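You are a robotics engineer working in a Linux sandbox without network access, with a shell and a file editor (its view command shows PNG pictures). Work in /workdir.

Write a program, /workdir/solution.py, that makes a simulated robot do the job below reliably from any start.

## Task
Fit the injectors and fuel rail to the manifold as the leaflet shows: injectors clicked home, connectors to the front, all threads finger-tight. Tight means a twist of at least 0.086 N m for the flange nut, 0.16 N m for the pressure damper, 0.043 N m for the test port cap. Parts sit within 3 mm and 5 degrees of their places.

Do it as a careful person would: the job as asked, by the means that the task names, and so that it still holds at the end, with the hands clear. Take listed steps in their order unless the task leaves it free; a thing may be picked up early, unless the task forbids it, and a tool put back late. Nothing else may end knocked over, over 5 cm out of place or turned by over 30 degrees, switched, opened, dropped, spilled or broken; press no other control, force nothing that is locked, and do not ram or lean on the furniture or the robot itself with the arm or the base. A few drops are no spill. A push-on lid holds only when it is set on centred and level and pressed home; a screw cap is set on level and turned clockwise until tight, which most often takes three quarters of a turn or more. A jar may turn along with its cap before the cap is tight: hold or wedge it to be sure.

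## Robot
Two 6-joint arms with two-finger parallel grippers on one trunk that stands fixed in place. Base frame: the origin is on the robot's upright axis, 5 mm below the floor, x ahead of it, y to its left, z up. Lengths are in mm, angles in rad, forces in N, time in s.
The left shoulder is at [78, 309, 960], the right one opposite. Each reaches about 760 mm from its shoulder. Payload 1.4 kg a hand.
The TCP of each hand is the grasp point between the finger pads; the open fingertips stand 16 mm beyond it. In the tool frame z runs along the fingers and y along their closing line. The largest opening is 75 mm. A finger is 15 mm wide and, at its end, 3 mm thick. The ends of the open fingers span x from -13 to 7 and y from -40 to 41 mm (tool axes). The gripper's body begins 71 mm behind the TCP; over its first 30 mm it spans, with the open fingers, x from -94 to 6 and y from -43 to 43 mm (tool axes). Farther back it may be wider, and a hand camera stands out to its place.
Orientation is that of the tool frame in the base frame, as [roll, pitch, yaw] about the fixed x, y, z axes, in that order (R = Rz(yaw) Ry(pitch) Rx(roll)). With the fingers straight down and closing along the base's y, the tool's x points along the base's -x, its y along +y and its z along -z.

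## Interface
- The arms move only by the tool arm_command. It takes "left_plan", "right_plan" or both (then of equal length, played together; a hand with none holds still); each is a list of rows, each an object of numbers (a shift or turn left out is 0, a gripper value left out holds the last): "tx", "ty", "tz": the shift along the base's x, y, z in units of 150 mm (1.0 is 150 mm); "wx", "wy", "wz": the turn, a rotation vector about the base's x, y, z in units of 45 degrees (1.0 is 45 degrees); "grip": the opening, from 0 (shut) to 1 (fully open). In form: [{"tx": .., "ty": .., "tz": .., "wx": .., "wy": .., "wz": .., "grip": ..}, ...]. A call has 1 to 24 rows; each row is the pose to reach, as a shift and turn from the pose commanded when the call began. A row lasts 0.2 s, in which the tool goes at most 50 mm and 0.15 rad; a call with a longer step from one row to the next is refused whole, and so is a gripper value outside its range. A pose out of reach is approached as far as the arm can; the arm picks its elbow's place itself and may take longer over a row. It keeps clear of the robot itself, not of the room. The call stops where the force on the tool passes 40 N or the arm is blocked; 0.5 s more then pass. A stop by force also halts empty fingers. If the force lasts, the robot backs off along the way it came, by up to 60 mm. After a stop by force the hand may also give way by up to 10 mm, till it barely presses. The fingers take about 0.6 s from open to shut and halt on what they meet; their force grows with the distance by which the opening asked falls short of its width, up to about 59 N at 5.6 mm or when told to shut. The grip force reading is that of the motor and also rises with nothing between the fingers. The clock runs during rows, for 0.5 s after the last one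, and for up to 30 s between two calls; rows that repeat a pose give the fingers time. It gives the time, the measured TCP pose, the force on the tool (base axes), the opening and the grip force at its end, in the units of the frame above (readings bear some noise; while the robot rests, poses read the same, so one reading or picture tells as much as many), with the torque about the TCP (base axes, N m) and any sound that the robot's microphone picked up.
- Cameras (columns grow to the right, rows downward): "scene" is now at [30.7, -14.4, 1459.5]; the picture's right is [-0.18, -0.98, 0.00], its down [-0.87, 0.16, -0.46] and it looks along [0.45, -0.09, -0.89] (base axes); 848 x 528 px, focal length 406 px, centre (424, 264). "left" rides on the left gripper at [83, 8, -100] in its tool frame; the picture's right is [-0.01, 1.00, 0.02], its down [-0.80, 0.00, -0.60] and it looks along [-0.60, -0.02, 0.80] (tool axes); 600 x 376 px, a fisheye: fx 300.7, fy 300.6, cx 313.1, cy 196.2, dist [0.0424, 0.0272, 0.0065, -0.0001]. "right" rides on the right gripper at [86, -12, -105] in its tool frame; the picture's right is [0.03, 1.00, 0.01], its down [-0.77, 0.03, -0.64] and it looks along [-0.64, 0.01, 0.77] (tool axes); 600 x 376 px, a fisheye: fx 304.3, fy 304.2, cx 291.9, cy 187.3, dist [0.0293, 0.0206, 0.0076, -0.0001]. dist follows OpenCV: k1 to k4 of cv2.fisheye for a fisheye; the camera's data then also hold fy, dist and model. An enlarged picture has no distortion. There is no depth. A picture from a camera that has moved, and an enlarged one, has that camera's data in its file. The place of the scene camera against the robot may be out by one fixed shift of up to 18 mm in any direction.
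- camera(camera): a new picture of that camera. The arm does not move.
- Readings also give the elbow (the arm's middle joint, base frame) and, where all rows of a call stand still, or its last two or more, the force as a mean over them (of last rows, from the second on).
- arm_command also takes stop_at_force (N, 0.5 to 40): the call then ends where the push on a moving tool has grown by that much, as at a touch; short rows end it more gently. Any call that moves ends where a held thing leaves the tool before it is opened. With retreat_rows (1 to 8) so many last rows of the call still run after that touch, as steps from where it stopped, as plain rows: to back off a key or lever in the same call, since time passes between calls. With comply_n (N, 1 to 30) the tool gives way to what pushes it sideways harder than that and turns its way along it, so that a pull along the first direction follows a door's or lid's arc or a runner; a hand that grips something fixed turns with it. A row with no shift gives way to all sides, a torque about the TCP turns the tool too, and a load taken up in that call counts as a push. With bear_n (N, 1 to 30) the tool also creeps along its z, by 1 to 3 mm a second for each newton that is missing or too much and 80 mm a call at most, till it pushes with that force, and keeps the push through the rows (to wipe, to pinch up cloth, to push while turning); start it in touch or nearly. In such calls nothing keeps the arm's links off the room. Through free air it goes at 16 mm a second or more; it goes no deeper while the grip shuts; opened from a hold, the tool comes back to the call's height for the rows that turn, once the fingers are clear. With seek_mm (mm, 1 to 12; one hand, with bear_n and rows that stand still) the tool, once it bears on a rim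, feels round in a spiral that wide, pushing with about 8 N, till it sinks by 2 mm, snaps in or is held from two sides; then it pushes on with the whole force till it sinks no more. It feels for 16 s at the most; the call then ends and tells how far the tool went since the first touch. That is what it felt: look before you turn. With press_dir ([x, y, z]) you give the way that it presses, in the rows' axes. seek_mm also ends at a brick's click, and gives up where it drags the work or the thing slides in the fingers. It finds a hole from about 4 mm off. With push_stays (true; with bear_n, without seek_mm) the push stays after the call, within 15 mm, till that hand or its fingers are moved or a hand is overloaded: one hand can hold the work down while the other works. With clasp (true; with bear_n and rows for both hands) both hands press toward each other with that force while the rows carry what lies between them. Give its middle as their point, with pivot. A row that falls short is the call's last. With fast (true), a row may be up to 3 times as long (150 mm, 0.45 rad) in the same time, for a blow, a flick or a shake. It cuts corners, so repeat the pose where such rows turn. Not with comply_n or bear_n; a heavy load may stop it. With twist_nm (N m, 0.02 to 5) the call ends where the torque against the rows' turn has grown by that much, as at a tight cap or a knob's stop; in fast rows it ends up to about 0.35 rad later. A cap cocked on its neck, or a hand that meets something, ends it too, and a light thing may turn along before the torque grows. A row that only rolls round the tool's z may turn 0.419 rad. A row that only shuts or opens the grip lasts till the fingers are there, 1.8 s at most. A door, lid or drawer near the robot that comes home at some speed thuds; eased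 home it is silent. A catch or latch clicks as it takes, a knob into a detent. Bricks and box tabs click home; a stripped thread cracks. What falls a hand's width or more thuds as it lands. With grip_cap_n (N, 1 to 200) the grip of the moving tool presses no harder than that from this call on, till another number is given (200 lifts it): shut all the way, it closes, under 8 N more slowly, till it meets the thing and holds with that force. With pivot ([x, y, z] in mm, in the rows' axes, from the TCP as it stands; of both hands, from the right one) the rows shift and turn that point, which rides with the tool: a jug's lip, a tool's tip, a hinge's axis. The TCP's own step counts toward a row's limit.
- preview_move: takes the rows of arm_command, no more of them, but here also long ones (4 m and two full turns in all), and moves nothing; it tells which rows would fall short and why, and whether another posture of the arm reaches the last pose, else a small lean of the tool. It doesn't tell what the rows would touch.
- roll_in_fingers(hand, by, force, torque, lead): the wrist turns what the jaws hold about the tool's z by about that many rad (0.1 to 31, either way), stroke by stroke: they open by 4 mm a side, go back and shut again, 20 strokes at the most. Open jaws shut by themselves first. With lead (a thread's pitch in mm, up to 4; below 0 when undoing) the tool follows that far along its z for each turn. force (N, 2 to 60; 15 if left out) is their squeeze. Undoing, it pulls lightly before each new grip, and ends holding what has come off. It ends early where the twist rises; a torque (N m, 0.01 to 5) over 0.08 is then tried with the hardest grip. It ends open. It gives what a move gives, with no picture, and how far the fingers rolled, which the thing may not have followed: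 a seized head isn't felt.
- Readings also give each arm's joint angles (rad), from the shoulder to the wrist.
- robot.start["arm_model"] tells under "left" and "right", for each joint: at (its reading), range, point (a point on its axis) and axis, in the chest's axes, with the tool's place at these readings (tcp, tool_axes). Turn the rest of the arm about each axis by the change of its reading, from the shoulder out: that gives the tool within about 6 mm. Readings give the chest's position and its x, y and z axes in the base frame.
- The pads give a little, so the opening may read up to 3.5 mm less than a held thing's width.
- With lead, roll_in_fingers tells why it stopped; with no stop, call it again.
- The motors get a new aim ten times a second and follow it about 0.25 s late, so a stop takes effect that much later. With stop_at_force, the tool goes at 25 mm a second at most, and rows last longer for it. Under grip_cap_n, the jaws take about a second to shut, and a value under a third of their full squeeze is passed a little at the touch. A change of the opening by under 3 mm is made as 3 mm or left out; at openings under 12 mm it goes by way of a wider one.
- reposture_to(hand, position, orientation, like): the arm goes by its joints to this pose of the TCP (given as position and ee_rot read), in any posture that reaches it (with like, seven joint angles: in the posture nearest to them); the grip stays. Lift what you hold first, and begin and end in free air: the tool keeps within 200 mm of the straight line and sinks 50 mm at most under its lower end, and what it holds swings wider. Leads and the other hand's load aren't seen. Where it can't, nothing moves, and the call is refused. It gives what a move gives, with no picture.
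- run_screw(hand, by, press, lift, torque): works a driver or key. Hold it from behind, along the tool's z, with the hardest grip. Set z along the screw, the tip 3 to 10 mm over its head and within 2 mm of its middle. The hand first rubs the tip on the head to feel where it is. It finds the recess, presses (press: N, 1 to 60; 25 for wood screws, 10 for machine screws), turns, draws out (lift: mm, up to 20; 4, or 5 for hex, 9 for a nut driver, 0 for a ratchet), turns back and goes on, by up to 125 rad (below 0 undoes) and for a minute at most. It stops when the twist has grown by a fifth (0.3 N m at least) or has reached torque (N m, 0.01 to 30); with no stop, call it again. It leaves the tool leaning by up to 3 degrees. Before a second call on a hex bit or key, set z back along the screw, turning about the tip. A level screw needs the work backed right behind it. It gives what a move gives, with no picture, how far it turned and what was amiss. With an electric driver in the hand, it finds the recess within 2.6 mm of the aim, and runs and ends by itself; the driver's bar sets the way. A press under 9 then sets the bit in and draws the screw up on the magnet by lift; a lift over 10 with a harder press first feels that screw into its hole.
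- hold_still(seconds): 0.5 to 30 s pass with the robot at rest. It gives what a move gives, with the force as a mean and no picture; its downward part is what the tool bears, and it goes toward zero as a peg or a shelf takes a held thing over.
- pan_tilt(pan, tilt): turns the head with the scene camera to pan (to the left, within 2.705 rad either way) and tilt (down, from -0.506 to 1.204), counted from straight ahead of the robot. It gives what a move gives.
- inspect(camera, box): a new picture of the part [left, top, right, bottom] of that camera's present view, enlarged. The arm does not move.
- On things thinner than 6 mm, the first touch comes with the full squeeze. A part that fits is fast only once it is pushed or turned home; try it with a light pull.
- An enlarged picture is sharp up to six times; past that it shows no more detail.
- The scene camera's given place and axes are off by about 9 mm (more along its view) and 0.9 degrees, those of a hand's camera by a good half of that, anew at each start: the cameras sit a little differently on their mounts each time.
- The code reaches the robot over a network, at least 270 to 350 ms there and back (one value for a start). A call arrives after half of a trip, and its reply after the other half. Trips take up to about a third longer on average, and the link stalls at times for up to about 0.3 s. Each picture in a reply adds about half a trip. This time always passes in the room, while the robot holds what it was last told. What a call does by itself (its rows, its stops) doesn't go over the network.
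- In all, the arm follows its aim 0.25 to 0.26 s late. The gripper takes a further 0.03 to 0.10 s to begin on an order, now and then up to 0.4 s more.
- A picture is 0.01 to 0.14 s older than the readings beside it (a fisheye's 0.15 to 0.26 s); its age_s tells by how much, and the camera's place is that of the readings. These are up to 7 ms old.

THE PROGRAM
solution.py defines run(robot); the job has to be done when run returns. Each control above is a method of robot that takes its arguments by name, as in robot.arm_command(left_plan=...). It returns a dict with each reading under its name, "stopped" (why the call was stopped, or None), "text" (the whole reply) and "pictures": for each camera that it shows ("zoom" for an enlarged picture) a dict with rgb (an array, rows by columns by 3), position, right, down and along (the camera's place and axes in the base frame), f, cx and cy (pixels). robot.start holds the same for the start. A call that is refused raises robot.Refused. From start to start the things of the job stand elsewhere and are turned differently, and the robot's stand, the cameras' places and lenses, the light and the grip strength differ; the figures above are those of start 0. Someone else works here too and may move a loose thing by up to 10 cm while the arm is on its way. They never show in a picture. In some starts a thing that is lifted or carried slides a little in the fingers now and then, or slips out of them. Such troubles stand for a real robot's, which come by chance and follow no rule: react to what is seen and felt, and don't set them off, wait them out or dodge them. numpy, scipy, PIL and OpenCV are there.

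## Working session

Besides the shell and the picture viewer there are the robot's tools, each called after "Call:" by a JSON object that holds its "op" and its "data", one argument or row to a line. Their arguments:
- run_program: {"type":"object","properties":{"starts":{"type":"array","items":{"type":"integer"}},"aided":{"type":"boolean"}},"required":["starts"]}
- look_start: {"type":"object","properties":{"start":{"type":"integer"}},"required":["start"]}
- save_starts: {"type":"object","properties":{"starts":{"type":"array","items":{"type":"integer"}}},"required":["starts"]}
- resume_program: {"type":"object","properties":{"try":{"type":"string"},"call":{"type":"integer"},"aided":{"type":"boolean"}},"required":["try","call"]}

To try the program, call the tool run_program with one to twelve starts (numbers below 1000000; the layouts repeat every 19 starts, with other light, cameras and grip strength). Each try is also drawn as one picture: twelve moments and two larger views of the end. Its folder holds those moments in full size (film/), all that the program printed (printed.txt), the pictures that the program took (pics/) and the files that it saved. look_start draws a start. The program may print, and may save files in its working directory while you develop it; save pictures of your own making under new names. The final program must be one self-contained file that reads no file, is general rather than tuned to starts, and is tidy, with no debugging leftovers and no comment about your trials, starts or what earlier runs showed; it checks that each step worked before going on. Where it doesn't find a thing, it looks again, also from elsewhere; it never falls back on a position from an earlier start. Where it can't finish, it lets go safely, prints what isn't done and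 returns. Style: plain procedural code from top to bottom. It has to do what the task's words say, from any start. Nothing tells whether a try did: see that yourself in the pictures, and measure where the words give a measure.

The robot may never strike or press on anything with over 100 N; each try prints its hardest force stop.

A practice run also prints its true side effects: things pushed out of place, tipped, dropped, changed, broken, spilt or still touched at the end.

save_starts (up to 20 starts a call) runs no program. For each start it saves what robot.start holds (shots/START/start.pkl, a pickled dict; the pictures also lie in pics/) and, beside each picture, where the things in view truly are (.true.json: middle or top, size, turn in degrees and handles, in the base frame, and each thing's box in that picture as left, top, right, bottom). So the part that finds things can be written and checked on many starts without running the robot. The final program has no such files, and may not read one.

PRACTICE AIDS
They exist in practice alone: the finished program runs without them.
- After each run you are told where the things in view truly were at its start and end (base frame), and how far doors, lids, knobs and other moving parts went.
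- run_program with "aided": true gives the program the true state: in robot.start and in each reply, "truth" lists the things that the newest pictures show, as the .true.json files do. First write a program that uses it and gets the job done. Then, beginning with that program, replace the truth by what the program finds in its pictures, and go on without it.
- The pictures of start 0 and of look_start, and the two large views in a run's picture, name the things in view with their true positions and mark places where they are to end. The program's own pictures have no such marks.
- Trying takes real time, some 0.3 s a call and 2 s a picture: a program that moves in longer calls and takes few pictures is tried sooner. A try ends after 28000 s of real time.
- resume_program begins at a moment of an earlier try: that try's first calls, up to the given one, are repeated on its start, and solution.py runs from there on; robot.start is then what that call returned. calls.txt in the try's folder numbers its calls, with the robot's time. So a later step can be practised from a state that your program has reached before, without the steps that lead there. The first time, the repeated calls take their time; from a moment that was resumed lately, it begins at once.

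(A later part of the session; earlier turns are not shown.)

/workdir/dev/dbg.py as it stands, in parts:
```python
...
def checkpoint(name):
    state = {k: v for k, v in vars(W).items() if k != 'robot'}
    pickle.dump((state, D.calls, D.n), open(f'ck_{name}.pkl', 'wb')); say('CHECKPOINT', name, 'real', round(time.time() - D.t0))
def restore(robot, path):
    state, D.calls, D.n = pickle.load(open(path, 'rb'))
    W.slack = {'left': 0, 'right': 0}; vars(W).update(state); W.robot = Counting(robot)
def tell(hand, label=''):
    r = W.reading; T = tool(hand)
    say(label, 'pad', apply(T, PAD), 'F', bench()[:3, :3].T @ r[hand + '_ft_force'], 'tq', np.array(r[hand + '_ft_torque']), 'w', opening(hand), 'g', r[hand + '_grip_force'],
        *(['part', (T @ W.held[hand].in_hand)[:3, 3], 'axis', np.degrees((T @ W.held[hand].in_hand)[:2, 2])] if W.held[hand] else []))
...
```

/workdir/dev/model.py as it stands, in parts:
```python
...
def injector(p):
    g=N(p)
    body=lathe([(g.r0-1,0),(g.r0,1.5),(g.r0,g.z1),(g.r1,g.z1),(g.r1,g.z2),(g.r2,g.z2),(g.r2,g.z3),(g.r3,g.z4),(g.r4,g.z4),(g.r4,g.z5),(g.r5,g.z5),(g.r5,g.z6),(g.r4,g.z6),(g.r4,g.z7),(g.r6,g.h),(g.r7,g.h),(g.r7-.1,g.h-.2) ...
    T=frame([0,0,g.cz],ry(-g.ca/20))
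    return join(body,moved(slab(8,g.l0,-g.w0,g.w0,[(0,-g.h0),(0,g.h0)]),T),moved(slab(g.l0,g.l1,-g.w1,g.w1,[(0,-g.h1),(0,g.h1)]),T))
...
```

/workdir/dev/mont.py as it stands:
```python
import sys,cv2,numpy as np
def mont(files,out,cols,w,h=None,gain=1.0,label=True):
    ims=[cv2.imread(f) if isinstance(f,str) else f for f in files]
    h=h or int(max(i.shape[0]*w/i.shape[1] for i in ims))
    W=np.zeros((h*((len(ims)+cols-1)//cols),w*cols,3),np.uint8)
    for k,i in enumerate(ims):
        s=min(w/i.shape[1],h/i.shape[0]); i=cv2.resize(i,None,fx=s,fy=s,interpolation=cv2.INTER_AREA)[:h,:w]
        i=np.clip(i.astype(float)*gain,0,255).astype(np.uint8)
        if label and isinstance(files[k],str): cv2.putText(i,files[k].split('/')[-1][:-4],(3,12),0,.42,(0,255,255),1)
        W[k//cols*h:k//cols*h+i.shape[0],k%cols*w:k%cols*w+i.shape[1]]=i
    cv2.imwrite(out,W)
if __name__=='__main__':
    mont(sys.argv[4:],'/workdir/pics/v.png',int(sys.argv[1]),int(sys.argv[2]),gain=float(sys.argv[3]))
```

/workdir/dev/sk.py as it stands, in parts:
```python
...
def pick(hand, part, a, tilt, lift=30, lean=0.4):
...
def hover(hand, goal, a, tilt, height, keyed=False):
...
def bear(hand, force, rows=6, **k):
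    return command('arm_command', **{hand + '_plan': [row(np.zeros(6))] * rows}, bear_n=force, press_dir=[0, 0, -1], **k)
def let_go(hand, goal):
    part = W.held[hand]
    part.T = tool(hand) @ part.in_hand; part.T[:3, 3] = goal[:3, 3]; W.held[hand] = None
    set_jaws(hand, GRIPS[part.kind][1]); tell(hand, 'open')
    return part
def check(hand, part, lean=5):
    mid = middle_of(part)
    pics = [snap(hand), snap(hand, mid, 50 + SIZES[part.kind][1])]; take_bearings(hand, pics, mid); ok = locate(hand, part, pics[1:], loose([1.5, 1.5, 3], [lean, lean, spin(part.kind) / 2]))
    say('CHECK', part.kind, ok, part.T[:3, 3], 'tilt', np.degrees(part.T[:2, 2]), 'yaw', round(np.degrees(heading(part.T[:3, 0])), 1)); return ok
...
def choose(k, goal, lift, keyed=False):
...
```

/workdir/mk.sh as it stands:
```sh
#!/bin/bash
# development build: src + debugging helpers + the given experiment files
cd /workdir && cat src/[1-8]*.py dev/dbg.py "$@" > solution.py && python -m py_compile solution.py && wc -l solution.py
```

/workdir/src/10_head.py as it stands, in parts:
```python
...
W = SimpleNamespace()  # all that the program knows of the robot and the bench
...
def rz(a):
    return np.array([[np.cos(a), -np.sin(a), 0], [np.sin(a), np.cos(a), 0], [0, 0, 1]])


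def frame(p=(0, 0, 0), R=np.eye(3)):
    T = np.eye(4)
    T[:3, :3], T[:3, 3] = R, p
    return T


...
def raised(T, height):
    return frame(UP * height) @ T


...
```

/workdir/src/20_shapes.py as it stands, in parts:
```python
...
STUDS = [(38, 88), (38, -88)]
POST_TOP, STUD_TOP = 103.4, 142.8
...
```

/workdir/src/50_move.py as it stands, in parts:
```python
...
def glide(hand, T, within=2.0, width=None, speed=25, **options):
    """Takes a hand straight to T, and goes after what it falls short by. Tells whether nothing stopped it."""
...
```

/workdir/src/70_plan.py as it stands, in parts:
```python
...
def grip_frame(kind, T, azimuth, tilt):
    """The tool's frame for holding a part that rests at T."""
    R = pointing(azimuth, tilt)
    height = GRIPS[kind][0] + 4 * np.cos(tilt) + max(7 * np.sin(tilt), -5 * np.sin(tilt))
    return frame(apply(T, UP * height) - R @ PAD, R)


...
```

Call:
{"op": "resume_program", "data": {
  "try": "010_start4",
  "call": 40
}}

```text
start 4: the program ran to its end; ended at 347 s after 143 calls; force stops 0; side effects: none; picture: runs/016_start4/film.png
truly, at the start (base frame, mm): injector seal middle [435.0, -188.0, 749.0], turned -23.0 degrees; injector seal middle [370.0, -321.0, 749.0], turned 144.0 degrees; injector seal middle [607.0, 305.0, 749.0], turned -89.0 degrees; injector seal middle [453.0, -264.0, 749.0], turned 109.0 degrees; fuel rail middle [331.0, 50.0, 771.0], turned -91.0 degrees; rail spacer middle [620.0, -113.0, 755.0], turned -72.0 degrees; orange injector middle [367.0, 297.0, 785.0], turned -161.0 degrees; orange injector middle [415.0, 297.0, 785.0], turned -173.0 degrees; orange injector middle [458.0, 296.0, 785.0], turned -155.0 degrees; orange injector middle [506.0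, 296.0, 785.0], turned -169.0 degrees; flange nut middle [568.0, 496.0, 748.0], turned 116.0 degrees; flange nut middle [360.0, 474.0, 748.0], turned -111.0 degrees; pressure damper middle [566.0, -135.0, 761.0], turned -78.0 degrees; test port cap middle [389.0, 456.0, 751.0], turned -155.0 degrees
truly, at the end (base frame, mm): injector seal middle [418.0, 88.0, 797.0], turned 9.0 degrees; injector seal middle [415.0, -88.0, 797.0], turned 131.0 degrees; injector seal middle [419.0, 176.0, 797.0], turned -102.0 degrees; injector seal middle [417.0, 0.0, 797.0], turned -27.0 degrees; fuel rail middle [331.0, 50.0, 771.0], turned -91.0 degrees; rail spacer middle [548.0, -33.0, 755.0], turned -7.0 degrees; rail spacer middle [620.0, -113.0, 755.0], turned -72.0 degrees; orange injector middle [410.0, 176.0, 820.0], turned -90.0 degrees; orange injector middle [415.0, 297.0, 785.0], turned -173.0 degrees; orange injector middle [458.0, 296.0, 785.0], turned -155.0 degrees; flange nut middle [568.0, 496.0, 748.0], turned 116.0 degrees; flange nut middle [360.0, 474.0, 748.0], turned -111.0 degrees; pressure damper middle [566.0, -135.0, 761.0], turned -78.0 degrees; test port cap middle [389.0, 456.0, 751.0], turned -155.0 degrees; leaflet middle [792.0, 67.0, 875.0], turned -91.0 degrees
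  39.47] axis [ 0.01 -0.02]
  [167] held injector o23 q=0.52 n=561 [ 0.66 -0.16 -0.14  0.32  0.57  0.33] sd [0.08 0.25 0.38]
[167] hover err [  0.52  -1.16 -13.4    0.71   0.18   0.07]
  [170] held injector o24 q=0.52 n=565 [-0.04  0.11  0.04 -0.09 -0.02  0.13] sd [0.07 0.26 0.38]
[170] hover err [-0.17 -0.2   0.04 -0.03  0.03 -0.06]
[170] hover pad [  0.52 132.92 123.22] F [-1.71  0.37  0.  ] tq [-0.05 -0.01  0.  ] w 12.2 g 53.1 part [  0.17 132.2   63.86] axis [-0.03 -0.03]
[170] CHECKPOINT hover real 220
[171] stopped: stopped in row 6 (left hand): it sank and bears again, or is held from two sides; the commanded pose is now the measured one
[171]   text: the left tool went since the first touch: [0.2, -0.9, -10.5]
[171] bear 6 pad [  0.17 132.52 101.26] F [-0.1 -0.   0.8] tq [ 0.03 -0.02  0.  ] w 12.2 g 52.8 part [  0.19 132.41  41.9 ] axis [-0.38 -0.62]
[172]  pad [  0.29 132.62 101.1 ] F [-0.1 -0.   0.8] tq [ 0.03 -0.02  0.  ] w 12.2 g 52.8 part [  0.33 132.54  41.74] axis [-0.39 -0.65]
[173] bear 12 pad [ -0.15 132.36  99.72] F [ 0.88  1.42 11.5 ] tq [0.08 0.06 0.03] w 12.2 g 53.2 part [ -0.08 132.15  40.35] axis [-0.43 -0.53]
[174]  pad [  0.17 132.79 100.78] F [ 0.88  1.42 11.5 ] tq [0.08 0.06 0.03] w 12.2 g 53.2 part [  0.34 132.52  41.41] axis [-0.52 -0.47]
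[175] bear 20 pad [ -0.54 132.4   99.66] F [ 0.56  2.21 19.9 ] tq [ 0.15  0.05 -0.02] w 12.2 g 52.8 part [ -0.3  131.94  40.3 ] axis [-0.6  -0.28]
[176]  pad [  0.03 132.94 100.72] F [ 0.56  2.21 19.9 ] tq [ 0.15  0.05 -0.02] w 12.2 g 52.8 part [  0.4  132.42  41.36] axis [-0.71 -0.23]
[177]   text: heard: snap
[177] bear 28 pad [ -1.85 133.    97.85] F [-0.98  4.58 26.6 ] tq [ 0.11  0.14 -0.02] w 12.2 g 53.1 part [ -1.92 132.46  38.49] axis [-0.3 -0.2]
  [178] learn q=0.62 n=1011 |x|=3.8 [-2.45 -0.22 -1.74  0.13  0.33 -0.14] sd [0.14 0.15 0.23] 
[178]  pad [  0.25 133.36  99.59] F [-0.98  4.58 26.6 ] tq [ 0.11  0.14 -0.02] w 12.2 g 53.1 part [  0.53 132.7   40.23] axis [-0.63 -0.09]
[179] unload pad [  2.63 133.67 103.16] F [-2.25  2.76  1.8 ] tq [-0.14  0.1  -0.03] w 12.2 g 52.9 part [  3.36 133.21  43.8 ] axis [-1.06 -0.29]
[180] open pad [  2.71 133.63 103.64] F [ 0.71 -0.39  0.  ] tq [ 0.    0.   -0.04] w 27.2 g 0.1
  [183] learn q=0.57 n=2473 |x|=3.9 [ 2.86  0.9   4.13 -0.25 -0.38  0.31] sd [0.06 0.07 0.13] 
  [183] locate injector o25 q=0.52 n=624 [ 0.17  0.56 -0.46 -0.08  1.    0.71] [  0.17 132.56  40.44]
[183] CHECK injector True [  0.17 132.56  40.44] tilt [-0.06 -0.21] yaw -178.7
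```

```bash
cd /workdir && grep -v "held seal\|locate seal" runs/016_start4/printed.txt | cut -c1-170 | head -64; python dev/mont.py 4 320 1.0 runs/016_start4/o0{05,10,15,20,21,22,24,25}*
```

```text
[40] plan seal [184.91 264.98   0.  ] -> [  0.  132.   47.4] left cost 0.45 [ 20. 330. 315.]
[45] grasp err [ 0.52 -0.14  0.05 -0.02 -0.09  0.11]
[47] shut pad [187.22 263.67   9.91] F [ 1.91 -0.37 -0.5 ] tq [ 0.   -0.02  0.02] w 19.2 g 14.5
[48] up pad [185.84 263.71  36.93] F [-2.7   0.15 -1.5 ] tq [-0.02 -0.05  0.05] w 18.8 g 16.0 part [185.63 263.79  25.17] axis [ 0.72 -0.24]
[51] hover err [  1.91   0.21 -14.01  -0.1    0.44  -0.  ]
[57] hover err [ 0.67 -2.56  0.11  0.26 -0.25  0.  ]
[60] hover err [ 0.23  0.07  0.6  -0.09  0.11 -0.  ]
[60] hover pad [ -0.73 132.31  65.51] F [-0.3 -0.2 -0.6] tq [-0.04 -0.01 -0.04] w 18.8 g 15.8 part [ -0.23 131.93  54.8 ] axis [-0.11 -0.09]
[61]   text: the left tool went since the first touch: [0.3, -0.1, -3.3]
[61] seek pad [ -0.97 132.38  57.76] F [-2.72  0.96  7.7 ] tq [ 0.03 -0.09  0.02] w 18.8 g 16.0 part [ -0.38 132.07  47.05] axis [-0.59 -0.51]
[62] unload pad [ -0.9  132.22  58.15] F [-0.71  0.89  4.4 ] tq [0.02 0.03 0.  ] w 18.8 g 15.8 part [ -0.3  131.89  47.44] axis [-0.68 -0.43]
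[63] open pad [ -0.77 132.47  58.66] F [ 0.4   0.01 -0.1 ] tq [-0.04  0.03 -0.01] w 33.8 g 0.0
[67] CHECK seal True [  0.27 131.91  49.64] tilt [-7.75  6.4 ] yaw -103.4
[67] plan seal [  21.54 -230.95    0.  ] -> [ 0.  44.  47.4] right cost 0.44 [20. 15. 45.]
[73] grasp err [ 0.41  0.66 -0.44  0.2  -0.18 -0.06]
[75] shut pad [  19.26 -231.34   11.1 ] F [ 0.07  1.6  -0.1 ] tq [ 0.   -0.02 -0.01] w 19.2 g 14.8
[76] up pad [  19.62 -231.33   40.13] F [ 1.28  1.22 -2.1 ] tq [0.03 0.   0.03] w 18.8 g 15.9 part [  19.84 -231.27   28.61] axis [-0.01 -0.  ]
[79] hover err [ -0.01   2.26 -10.34  -0.27  -0.18  -0.  ]
[82] hover err [-1.17  1.3  -0.11 -0.02 -0.36 -0.  ]
[87] hover err [ 0.23  0.66 -0.04  0.2   0.06  0.  ]
[87] hover pad [-0.22 43.09 66.87] F [-4.13 -4.47  0.  ] tq [0.04 0.   0.  ] w 18.8 g 16.3 part [-0.23 43.34 55.44] axis [-0.06  0.2 ]
[88]   text: the right tool went since the first touch: [-0.1, 0.0, -3.4]
[88] seek pad [-1.08 44.33 55.95] F [ 0.73 -1.79 10.4 ] tq [0.03 0.03 0.  ] w 18.6 g 16.0 part [-0.78 44.78 44.52] axis [-1.62 -0.84]
[89] unload pad [-0.94 44.65 56.96] F [-1.46 -2.42  2.4 ] tq [-0.01 -0.03 -0.02] w 18.6 g 15.7 part [-0.66 45.08 45.53] axis [-1.49 -0.72]
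[90] open pad [-3.23 42.67 55.45] F [-1.26 -2.52  1.  ] tq [ 0.02 -0.06 -0.02] w 33.8 g 0.0
[93] CHECK seal True [-0.04 43.43 47.69] tilt [0.23 0.42] yaw 7.4
[93] plan seal [  40.86 -306.62    0.  ] -> [  0.  -44.   47.4] right cost 0.26 [  0. 270. 135.]
  [97] learn q=0.00 n=0 |x|=0.0 [0. 0. 0. 0. 0. 0.] sd [1.13 1.05 0.94] REJECTED
[99] grasp err [ 0.22 -0.36 -0.36 -0.29 -0.09  0.23]
[101] shut pad [  40.1  -304.55    9.51] F [ 2.83 -1.65  2.6 ] tq [-0.04  0.06  0.  ] w 19.2 g 15.7
[102] up pad [  38.42 -304.55   36.55] F [-1.09 -0.42 -0.8 ] tq [ 0.03  0.   -0.02] w 18.8 g 15.3 part [  38.35 -305.41   26.14] axis [0.35 0.28]
[106] hover err [  2.51   0.77 -12.27   0.06  -0.82   0.  ]
[110] hover err [-1.48  0.73  0.13  0.27 -0.02 -0.  ]
[114] hover err [-0.76  0.26 -0.38  0.12 -0.24 -0.  ]
[117] hover err [ 0.18  0.11  0.62  0.17 -0.23 -0.  ]
[117] hover pad [  0.71 -44.61  64.97] F [-0.88 -1.11  0.  ] tq [0.   0.   0.03] w 18.8 g 15.5 part [ -0.18 -44.11  54.78] axis [0.23 0.17]
[118]   text: the right tool went since the first touch: [-0.1, -0.2, -5.7]
[118] seek pad [ -0.12 -43.02  54.02] F [-0.74 -3.61 10.2 ] tq [-0.04  0.05 -0.08] w 18.8 g 16.4 part [ -0.5  -42.93  43.79] axis [-2.68  2.47]
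[119] unload pad [ -0.23 -42.51  54.76] F [-1.4  -6.02  2.3 ] tq [-0.04 -0.06 -0.01] w 18.8 g 16.2 part [ -0.65 -42.44  44.52] axis [-2.4  2.6]
[120] open pad [  3.16 -38.61  55.13] F [3.28 1.05 5.4 ] tq [-0.16  0.04  0.01] w 33.8 g 0.0
[124] CHECK seal True [  0.55 -44.12  47.99] tilt [ 0.16 -0.18] yaw -25.4
[124] plan seal [ -41.13 -365.06    0.  ] -> [   0.  -132.    47.4] right cost 0.41 [  0. 300. 285.]
[130] grasp err [-0.28  0.06  0.16 -0.22  0.12 -0.03]
[132] shut pad [ -41.92 -364.82    8.43] F [0.2 0.  0.6] tq [-0.04 -0.01  0.  ] w 19.2 g 14.8
[133] up pad [ -41.49 -364.58   38.23] F [ 0.8  -0.09 -2.4 ] tq [ 0.   -0.06  0.01] w 18.8 g 16.3 part [ -41.11 -365.22   30.32] axis [-0.12  0.06]
[136] hover err [ -2.64   0.48 -12.86   0.04   0.62  -0.  ]
[139] hover err [-0.57  1.1  -0.53  0.14  0.26  0.  ]
[144] hover err [-0.39  0.82  0.15 -0.15 -0.2   0.  ]
[148] hover err [ 0.66  0.17  0.16 -0.   -0.08 -0.  ]
[148] hover pad [  -1.02 -131.45   63.01] F [0.68 1.31 0.1 ] tq [-0.02  0.01  0.01] w 19.0 g 16.5 part [  -0.66 -132.17   55.24] axis [ 0.08 -0.  ]
[149]   text: the right tool went since the first touch: [0.0, 0.3, -3.6]
[149] seek pad [  -3.28 -130.72   53.13] F [-1.57 -2.13  9.6 ] tq [ 0.02  0.03 -0.03] w 18.8 g 16.9 part [  -2.7  -131.25   45.36] axis [-1.55 -1.43]
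[150] unload pad [  -2.8  -130.82   54.46] F [3.48 1.06 5.4 ] tq [0.03 0.07 0.06] w 18.8 g 16.2 part [  -2.18 -131.35   46.69] axis [-1.85 -1.48]
[151] open pad [  -1.93 -130.45   54.81] F [-1.48 -1.02  0.9 ] tq [ 0.02 -0.01  0.03] w 33.8 g 0.0
[155] CHECK seal True [  -0.41 -131.42   48.27] tilt [-1.35  0.75] yaw 129.6
[155] CHECKPOINT seals real 202
[155] plan injector [-52.18 245.27   4.5 ] -> [  0.  132.   40.9] left cost 0.0 [ 0.  5. 75.]
  [159] locate injector o21 q=0.54 n=620 [2.94 0.44 1.09 0.28 0.07 0.18] [-49.24 245.71   5.59]
[161] grasp err [-0.48  0.25 -0.1  -0.03  0.22  0.03]
  [162] locate injector o22 q=0.54 n=675 [ 0.03 -0.98 -0.05  0.09 -0.1  -0.03] [-49.21 244.74   5.54]
[163] shut pad [-48.52 245.18  64.98] F [-0.1 -0.2  1.3] tq [-0.02  0.04  0.03] w 12.2 g 53.4
[164] up pad [-49.01 244.3   98.91] F [-2.31  0.36 -0.8 ] tq [ 0.01 -0.02 -0.01] w 12.2 g 53.2 part [-49.8  244.25  39.47] axis [ 0.01 -0.02]
  [167] held injector o23 q=0.52 n=561 [ 0.66 -0.16 -0.14  0.32  0.57  0.33] sd [0.08 0.25 0.38]
[167] hover err [  0.52  -1.16 -13.4    0.71   0.18   0.07]
```

View /workdir/pics/v.png

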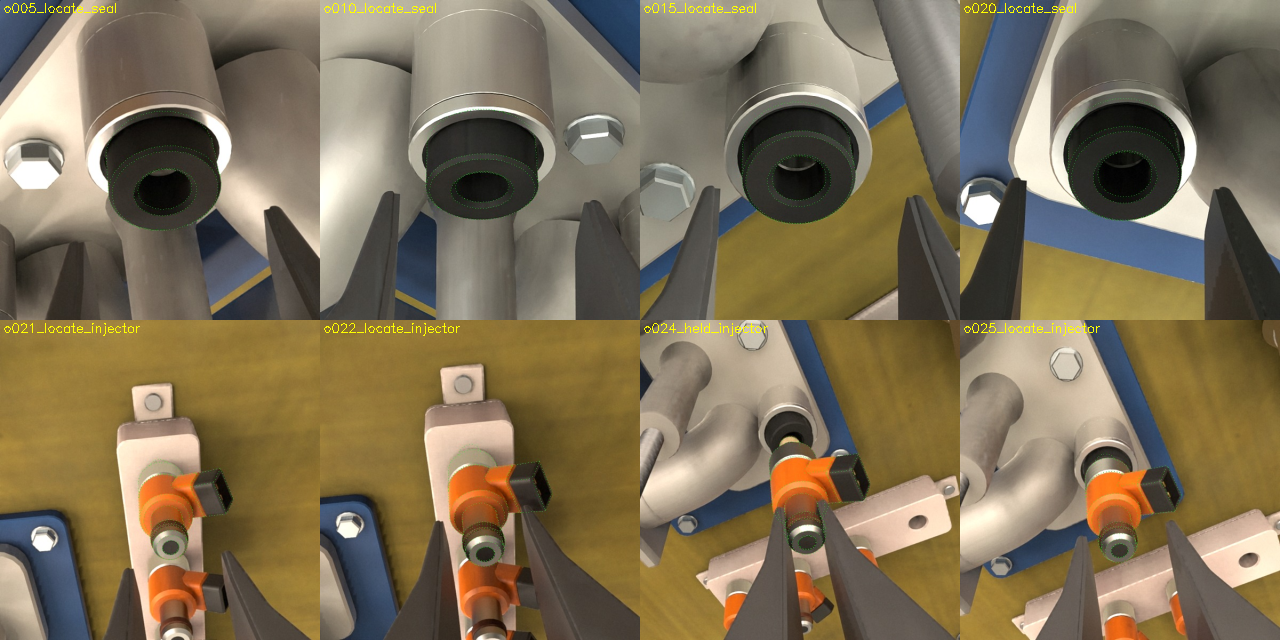

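```bash
cd /workdir
cat > dev/x2.py <<'E'
def run(robot):
    restore(robot, '/workdir/runs/016_start4/ck_seals.pkl')
    for y in (-132, -44, 44, 132):
        goal = frame((0, y, 40.3), rz(np.pi))
        try:
            part, c = choose('injector', goal, 35, True); assert c.cost < np.inf
            goals = [goal]
        except AssertionError:
            goals = [frame((0, 44, 41.3), rz(2.2)), goal]
        for g in goals:
            part, c = choose('injector', g, 35, True); hand = c.hand
            pick(hand, part, c.start, c.tilt, 35, 1.5)
            hover(hand, g, c.end, c.tilt, 23, True)
            bear(hand, 6, seek_mm=3); tell(hand, 'seek')
            if g is goal:
                for f in (16, 22, 28):
                    r = bear(hand, f); tell(hand, f'bear {f}')
                    if 'snap' in r['text']: print(r.keys()); break
                bear(hand, 1); tell(hand, 'unload')
            let_go(hand, g)
            glide(hand, raised(grip_frame('injector', g, c.end, c.tilt), 22), 5); assert check(hand, part, 2)
        part.home = True
    checkpoint('injectors')
    for x, y in STUDS:
        goal = frame((x, y, POST_TOP))
        part, c = choose('spacer', goal, 50); hand = c.hand
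        pick(hand, part, c.start, c.tilt)
        hover(hand, goal, c.end, c.tilt, 45)
        bear(hand, 6, seek_mm=3); tell(hand, 'seek')
        let_go(hand, goal)
        glide(hand, raised(grip_frame('spacer', goal, c.end, c.tilt), 22), 5); assert check(hand, part, 2)
        part.home = True
    checkpoint('spacers')
E
./mk.sh dev/sk.py dev/x2.py
```

```text
1025 solution.py
```

Call:
{"op": "resume_program", "data": {
  "try": "016_start4",
  "call": 155
}}

```text
start 4: the program crashed; ended at 597 s after 159 calls; force stops 0; side effects: none; picture: runs/017_start4/film.png
truly, at the start (base frame, mm): injector seal middle [435.0, -188.0, 749.0], turned -23.0 degrees; injector seal middle [370.0, -321.0, 749.0], turned 144.0 degrees; injector seal middle [607.0, 305.0, 749.0], turned -89.0 degrees; injector seal middle [453.0, -264.0, 749.0], turned 109.0 degrees; fuel rail middle [331.0, 50.0, 771.0], turned -91.0 degrees; rail spacer middle [620.0, -113.0, 755.0], turned -72.0 degrees; orange injector middle [367.0, 297.0, 785.0], turned -161.0 degrees; orange injector middle [415.0, 297.0, 785.0], turned -173.0 degrees; orange injector middle [458.0, 296.0, 785.0], turned -155.0 degrees; orange injector middle [506.0, 296.0, 785.0], turned -169.0 degrees; flange nut middle [568.0, 496.0, 748.0], turned 116.0 degrees; flange nut middle [360.0, 474.0, 748.0], turned -111.0 degrees; pressure damper middle [566.0, -135.0, 761.0], turned -78.0 degrees; test port cap middle [389.0, 456.0, 751.0], turned -155.0 degrees
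truly, at the end (base frame, mm): injector seal middle [418.0, 88.0, 797.0], turned 9.0 degrees; injector seal middle [415.0, -88.0, 797.0], turned 131.0 degrees; injector seal middle [419.0, 176.0, 797.0], turned -103.0 degrees; injector seal middle [417.0, 0.0, 797.0], turned -27.0 degrees; fuel rail middle [331.0, 50.0, 771.0], turned -91.0 degrees; rail spacer middle [456.0, 131.0, 859.0], turned -63.0 degrees; orange injector middle [409.0, 88.0, 820.0], turned -91.0 degrees; orange injector middle [408.0, 0.0, 820.0], turned -88.0 degrees; orange injector middle [407.0, -88.0, 820.0], turned -92.0 degrees; orange injector middle [410.0, 176.0, 820.0], turned -92.0 degrees; flange nut middle [568.0, 496.0, 748.0], turned 116.0 degrees; flange nut middle [360.0, 474.0, 748.0], turned -111.0 degrees; pressure damper middle [566.0, -135.0, 761.0], turned -78.0 degrees; test port cap middle [389.0, 456.0, 751.0], turned -155.0 degrees
 19.03] F [-0.48 -0.91  0.2 ] tq [-0.01 -0.01  0.04] w 17.7 g 28.5
[286] up pad [ 203.05 -153.83   47.45] F [ 0.3   0.01 -1.2 ] tq [-0.02 -0.04  0.03] w 17.7 g 31.7 part [ 203.05 -153.81   25.79] axis [0.15 0.03]
  [289] held spacer o43 q=0.65 n=326 [-1.45  0.16  0.81 -0.09 -0.09  0.  ] sd [0.18 0.21 0.07]
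[289] hover err [ -0.72  -3.43 -10.16  -0.13  -0.17  -0.  ]
  [295] held spacer o44 q=0.66 n=332 [-0.07  0.02  0.05  0.02 -0.02 -0.  ] sd [0.17 0.21 0.07]
[295] hover err [-2.24  0.99 -1.2   0.18  0.02  0.  ]
[300] hover err [ 0.3   1.33  2.75  0.18 -0.1  -0.  ]
[305] hover err [-0.86 -1.47 -2.7  -0.23  0.17 -0.  ]
[305] hover pad [ 37.68  88.03 172.43] F [-2.66 -2.65 -0.6 ] tq [-0.01 -0.05 -0.01] w 17.7 g 30.8 part [ 38.86  89.47 151.1 ] axis [-0.17 -0.23]
[306]   text: the right tool went since the first touch: [-2.2, 1.7, -0.3]
[306] seek pad [ 32.84  92.06 122.35] F [  1.28 -10.28   7.8 ] tq [ 0.1   0.06 -0.08] w 17.7 g 31.9 part [ 35.8   92.45 101.15] axis [-4.64  2.31]
[307] open pad [ 28.83  94.53 118.75] F [ 3.94 -2.33  3.5 ] tq [-0.12 -0.03 -0.1 ] w 31.2 g 2.4
  [312] locate spacer o45 q=0.65 n=324 [ 0.31 -0.26 -0.5   2.98  4.28 -0.  ] [ 38.31  87.74 102.9 ]
[312] CHECK spacer True [ 38.31  87.74 102.9 ] tilt [-0.36 -0.67] yaw -61.2
[312] plan spacer [131.82 -74.     0.  ] -> [ 38.  -88.  103.4] left cost inf [0. 0. 0.]
Traceback (most recent call last):
  File "solution.py", line 1019, in run
    pick(hand, part, c.start, c.tilt)
    ~~~~^^^^^^^^^^^^^^^^^^^^^^^^^^^^^
  File "solution.py", line 937, in pick
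    travel(hand, backed(grip_frame(part.kind, part.T, a, tilt), 40), width)
    ~~~~~~^^^^^^^^^^^^^^^^^^^^^^^^^^^^^^^^^^^^^^^^^^^^^^^^^^^^^^^^^^^^^^^^^
  File "solution.py", line 688, in travel
    ends = [tool_at(hand, q, W.x) for q in (q0, q1)]
            ~~~~~~~^^^^^^^^^^^^^^
  File "solution.py", line 467, in tool_at
    return footing(hand, x) @ forward(hand, q + joint_errors(hand, q, x))[0] @ twist(x[BLOCK[hand]][18:24])
                                                ~~~~~~~~~~~~^^^^^^^^^^^^
  File "solution.py", line 462, in joint_errors
    return offset + slope * (q - MID_JOINTS) + sag * forward(hand, q)[1]
                             ~~^~~~~~~~~~~~
TypeError: unsupported operand type(s) for -: 'NoneType' and 'float'
```

```bash
cd /workdir && grep -v "held \|locate \|grasp err\|up pad\|shut pad\|hover pad\|stopped" runs/017_start4/printed.txt | cut -c1-170 | head -74; ls runs/017_start4/film; python dev/mont.py 2 640 1.2 runs/017_start4/film/*1[01]* runs/017_start4/o04[15]*
```

```text
[155] plan injector [ 39.59 246.19   4.5 ] -> [   0.  -132.    40.3] left cost 0.29 [ 20. 266. 330.]
[156] plan injector [ 39.59 246.19   4.5 ] -> [   0.  -132.    40.3] left cost 0.29 [ 20. 266. 330.]
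[169] hover err [  1.16  -1.7  -11.88  -0.18   0.26   0.05]
[175] hover err [-0.54 -2.11  3.21 -0.39 -0.16  0.1 ]
[180] hover err [ 1.41 -0.25  1.23 -0.12 -0.18 -0.2 ]
[185] hover err [-0.48 -0.23 -0.52  0.1   0.05  0.17]
[186]   text: the left tool went since the first touch: [0.3, 0.6, 0.0]
[186] seek pad [   0.51 -131.47  102.61] F [ 2.16 -3.86  7.8 ] tq [0.12 0.1  0.07] w 12.2 g 52.9 part [   1.13 -132.44   41.08] axis [-0.38  0.94]
[187]   text: heard: snap
[187] bear 16 pad [   0.43 -131.1    99.24] F [-1.89 -0.63 18.3 ] tq [0.24 0.1  0.09] w 12.2 g 53.6 part [   1.05 -132.37   37.71] axis [-0.37  1.21]
[188] unload pad [   1.04 -132.08  101.71] F [-4.07  4.33 -0.1 ] tq [ 0.05 -0.17  0.  ] w 12.2 g 53.4 part [   1.61 -133.45   40.18] axis [-0.32  1.3 ]
[189] open pad [   0.01 -130.18  100.16] F [-2.54  2.66 -0.3 ] tq [-0.01  0.01  0.01] w 27.2 g 0.0
[192] CHECK injector True [   0.39 -132.32   40.74] tilt [0.32 0.05] yaw 178.6
[192] plan injector [ -5.81 245.71   4.5 ] -> [  0.  -44.   40.3] left cost 0.08 [ 10. 263. 345.]
[192] plan injector [ -5.81 245.71   4.5 ] -> [  0.  -44.   40.3] left cost 0.08 [ 10. 263. 345.]
[205] hover err [ 0.83  1.3  -8.95  0.25 -0.63 -0.23]
[209] hover err [-1.37 -2.24  0.19 -0.07  0.1  -0.24]
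[212] hover err [-0.54  0.36 -0.43 -0.08  0.18  0.07]
[213]   text: the left tool went since the first touch: [0.4, 0.8, 0.1]
[213] seek pad [  1.83 -44.16 100.73] F [-2.63  1.66  6.4 ] tq [0.07 0.05 0.04] w 12.2 g 52.8 part [  0.55 -44.38  40.54] axis [-0.08  0.69]
[214]   text: heard: snap
[214] bear 16 pad [  1.93 -43.62  98.54] F [-2.1  -0.03 12.7 ] tq [ 0.2   0.07 -0.03] w 12.2 g 53.0 part [  0.99 -43.93  38.35] axis [-0.41  0.78]
[215] unload pad [  2.63 -44.23  99.92] F [ 0.41 -0.69  4.2 ] tq [ 0.01 -0.05  0.01] w 12.2 g 52.6 part [  1.7  -44.54  39.73] axis [-0.41  0.78]
[216] open pad [  2.66 -44.57 100.92] F [-0.52  1.19  0.  ] tq [ 0.02 -0.01  0.02] w 27.2 g 0.0
[220] CHECK injector True [  0.6  -44.16  40.29] tilt [ 0.31 -0.06] yaw -177.9
[220] plan injector [-52.18 245.27   4.5 ] -> [ 0.  44.  40.3] left cost 0.05 [  0. -25.  45.]
[220] plan injector [-52.18 245.27   4.5 ] -> [ 0.  44.  40.3] left cost 0.05 [  0. -25.  45.]
[231] hover err [ -2.63  -1.12 -13.72   0.45   0.15   0.84]
[237] hover err [ 0.01 -0.54  1.03  0.08 -0.2  -0.09]
[238]   text: the left tool went since the first touch: [0.8, -0.1, 0.0]
[238] seek pad [ 0.09 42.96 98.73] F [-2.23  1.76  6.1 ] tq [ 0.05 -0.02  0.02] w 12.2 g 53.4 part [-0.34 42.76 40.01] axis [0.5 0.5]
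[239]   text: heard: snap
[239] bear 16 pad [-0.29 43.52 96.84] F [ 3.38  1.46 15.6 ] tq [ 0.18  0.2  -0.05] w 12.2 g 53.2 part [-0.39 43.34 38.12] axis [0.17 0.49]
[240] unload pad [ 0.14 43.44 98.23] F [-0.53  1.49  2.7 ] tq [-0.1  -0.02  0.  ] w 12.2 g 53.5 part [-0.05 43.34 39.51] axis [0.26 0.41]
[241] open pad [-0.17 43.57 98.54] F [0.19 0.5  0.6 ] tq [0.03 0.02 0.01] w 27.2 g 0.1
[244] CHECK injector True [ 0.29 44.15 40.22] tilt [0.1 0.1] yaw 179.9
[244] plan injector [ 85.74 246.39   4.5 ] -> [  0.  132.   40.3] left cost 0.06 [  0. -78.   0.]
[244] plan injector [ 85.74 246.39   4.5 ] -> [  0.  132.   40.3] left cost 0.06 [  0. -78.   0.]
[256] hover err [  1.69  -2.17 -14.36   0.22  -0.37   0.15]
[262] hover err [-1.44 -0.53 -0.57 -0.16 -0.01 -0.2 ]
[267] hover err [-0.14  0.33  0.39  0.12  0.03  0.05]
[268]   text: the left tool went since the first touch: [0.9, -1.5, -10.1]
[268] seek pad [  1.72 131.22 101.28] F [-0.31  0.69  0.3 ] tq [ 0.02 -0.02  0.04] w 12.2 g 53.0 part [  1.68 132.23  41.5 ] axis [ 0.11 -0.86]
[269] bear 16 pad [  1.33 131.42  99.29] F [ 3.11 -0.35 15.  ] tq [-0.04 -0.02  0.  ] w 12.2 g 53.1 part [  1.41 132.42  39.52] axis [-0.01 -0.85]
[270] bear 22 pad [  0.62 131.43  98.2 ] F [ 2.39  0.34 21.9 ] tq [-0.04 -0.06  0.03] w 12.2 g 53.1 part [  0.7  132.43  38.43] axis [-0.01 -0.86]
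[271]   text: heard: snap
[271] bear 28 pad [ -1.05 132.1   95.74] F [ 3.89  0.47 24.6 ] tq [-0.05  0.12  0.04] w 12.2 g 52.9 part [ -1.31 133.23  35.97] axis [ 0.32 -0.98]
[272] unload pad [  1.36 131.18  99.38] F [-3.45  2.74  3.7 ] tq [-0.28  0.02 -0.03] w 12.2 g 53.2 part [  1.51 132.13  39.61] axis [-0.07 -0.8 ]
[273] open pad [  1.57 131.12 100.08] F [0.39 0.71 0.  ] tq [ 0.01  0.   -0.02] w 27.2 g 0.1
[276] CHECK injector True [  0.42 132.04  40.13] tilt [ 0.53 -0.13] yaw 176.6
[276] CHECKPOINT injectors real 399
[276] plan spacer [ 205.2  -152.73    0.  ] -> [ 38.   88.  103.4] right cost 0.98 [40. 30. 45.]
[289] hover err [ -0.72  -3.43 -10.16  -0.13  -0.17  -0.  ]
[295] hover err [-2.24  0.99 -1.2   0.18  0.02  0.  ]
[300] hover err [ 0.3   1.33  2.75  0.18 -0.1  -0.  ]
[305] hover err [-0.86 -1.47 -2.7  -0.23  0.17 -0.  ]
[306]   text: the right tool went since the first touch: [-2.2, 1.7, -0.3]
[306] seek pad [ 32.84  92.06 122.35] F [  1.28 -10.28   7.8 ] tq [ 0.1   0.06 -0.08] w 17.7 g 31.9 part [ 35.8   92.45 101.15] axis [-4.64  2.31]
[307] open pad [ 28.83  94.53 118.75] F [ 3.94 -2.33  3.5 ] tq [-0.12 -0.03 -0.1 ] w 31.2 g 2.4
[312] CHECK spacer True [ 38.31  87.74 102.9 ] tilt [-0.36 -0.67] yaw -61.2
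[312] plan spacer [131.82 -74.     0.  ] -> [ 38.  -88.  103.4] left cost inf [0. 0. 0.]
Traceback (most recent call last):
  File "solution.py", line 1019, in run
    pick(hand, part, c.start, c.tilt)
    ~~~~^^^^^^^^^^^^^^^^^^^^^^^^^^^^^
  File "solution.py", line 937, in pick
    travel(hand, backed(grip_frame(part.kind, part.T, a, tilt), 40), width)
    ~~~~~~^^^^^^^^^^^^^^^^^^^^^^^^^^^^^^^^^^^^^^^^^^^^^^^^^^^^^^^^^^^^^^^^^
  File "solution.py", line 688, in travel
    ends = [tool_at(hand, q, W.x) for q in (q0, q1)]
00_68s.png
01_89s.png
02_117s.png
03_140s.png
04_183s.png
05_204s.png
06_262s.png
07_308s.png
08_377s.png
09_464s.png
10_516s.png
11_597s.png
```

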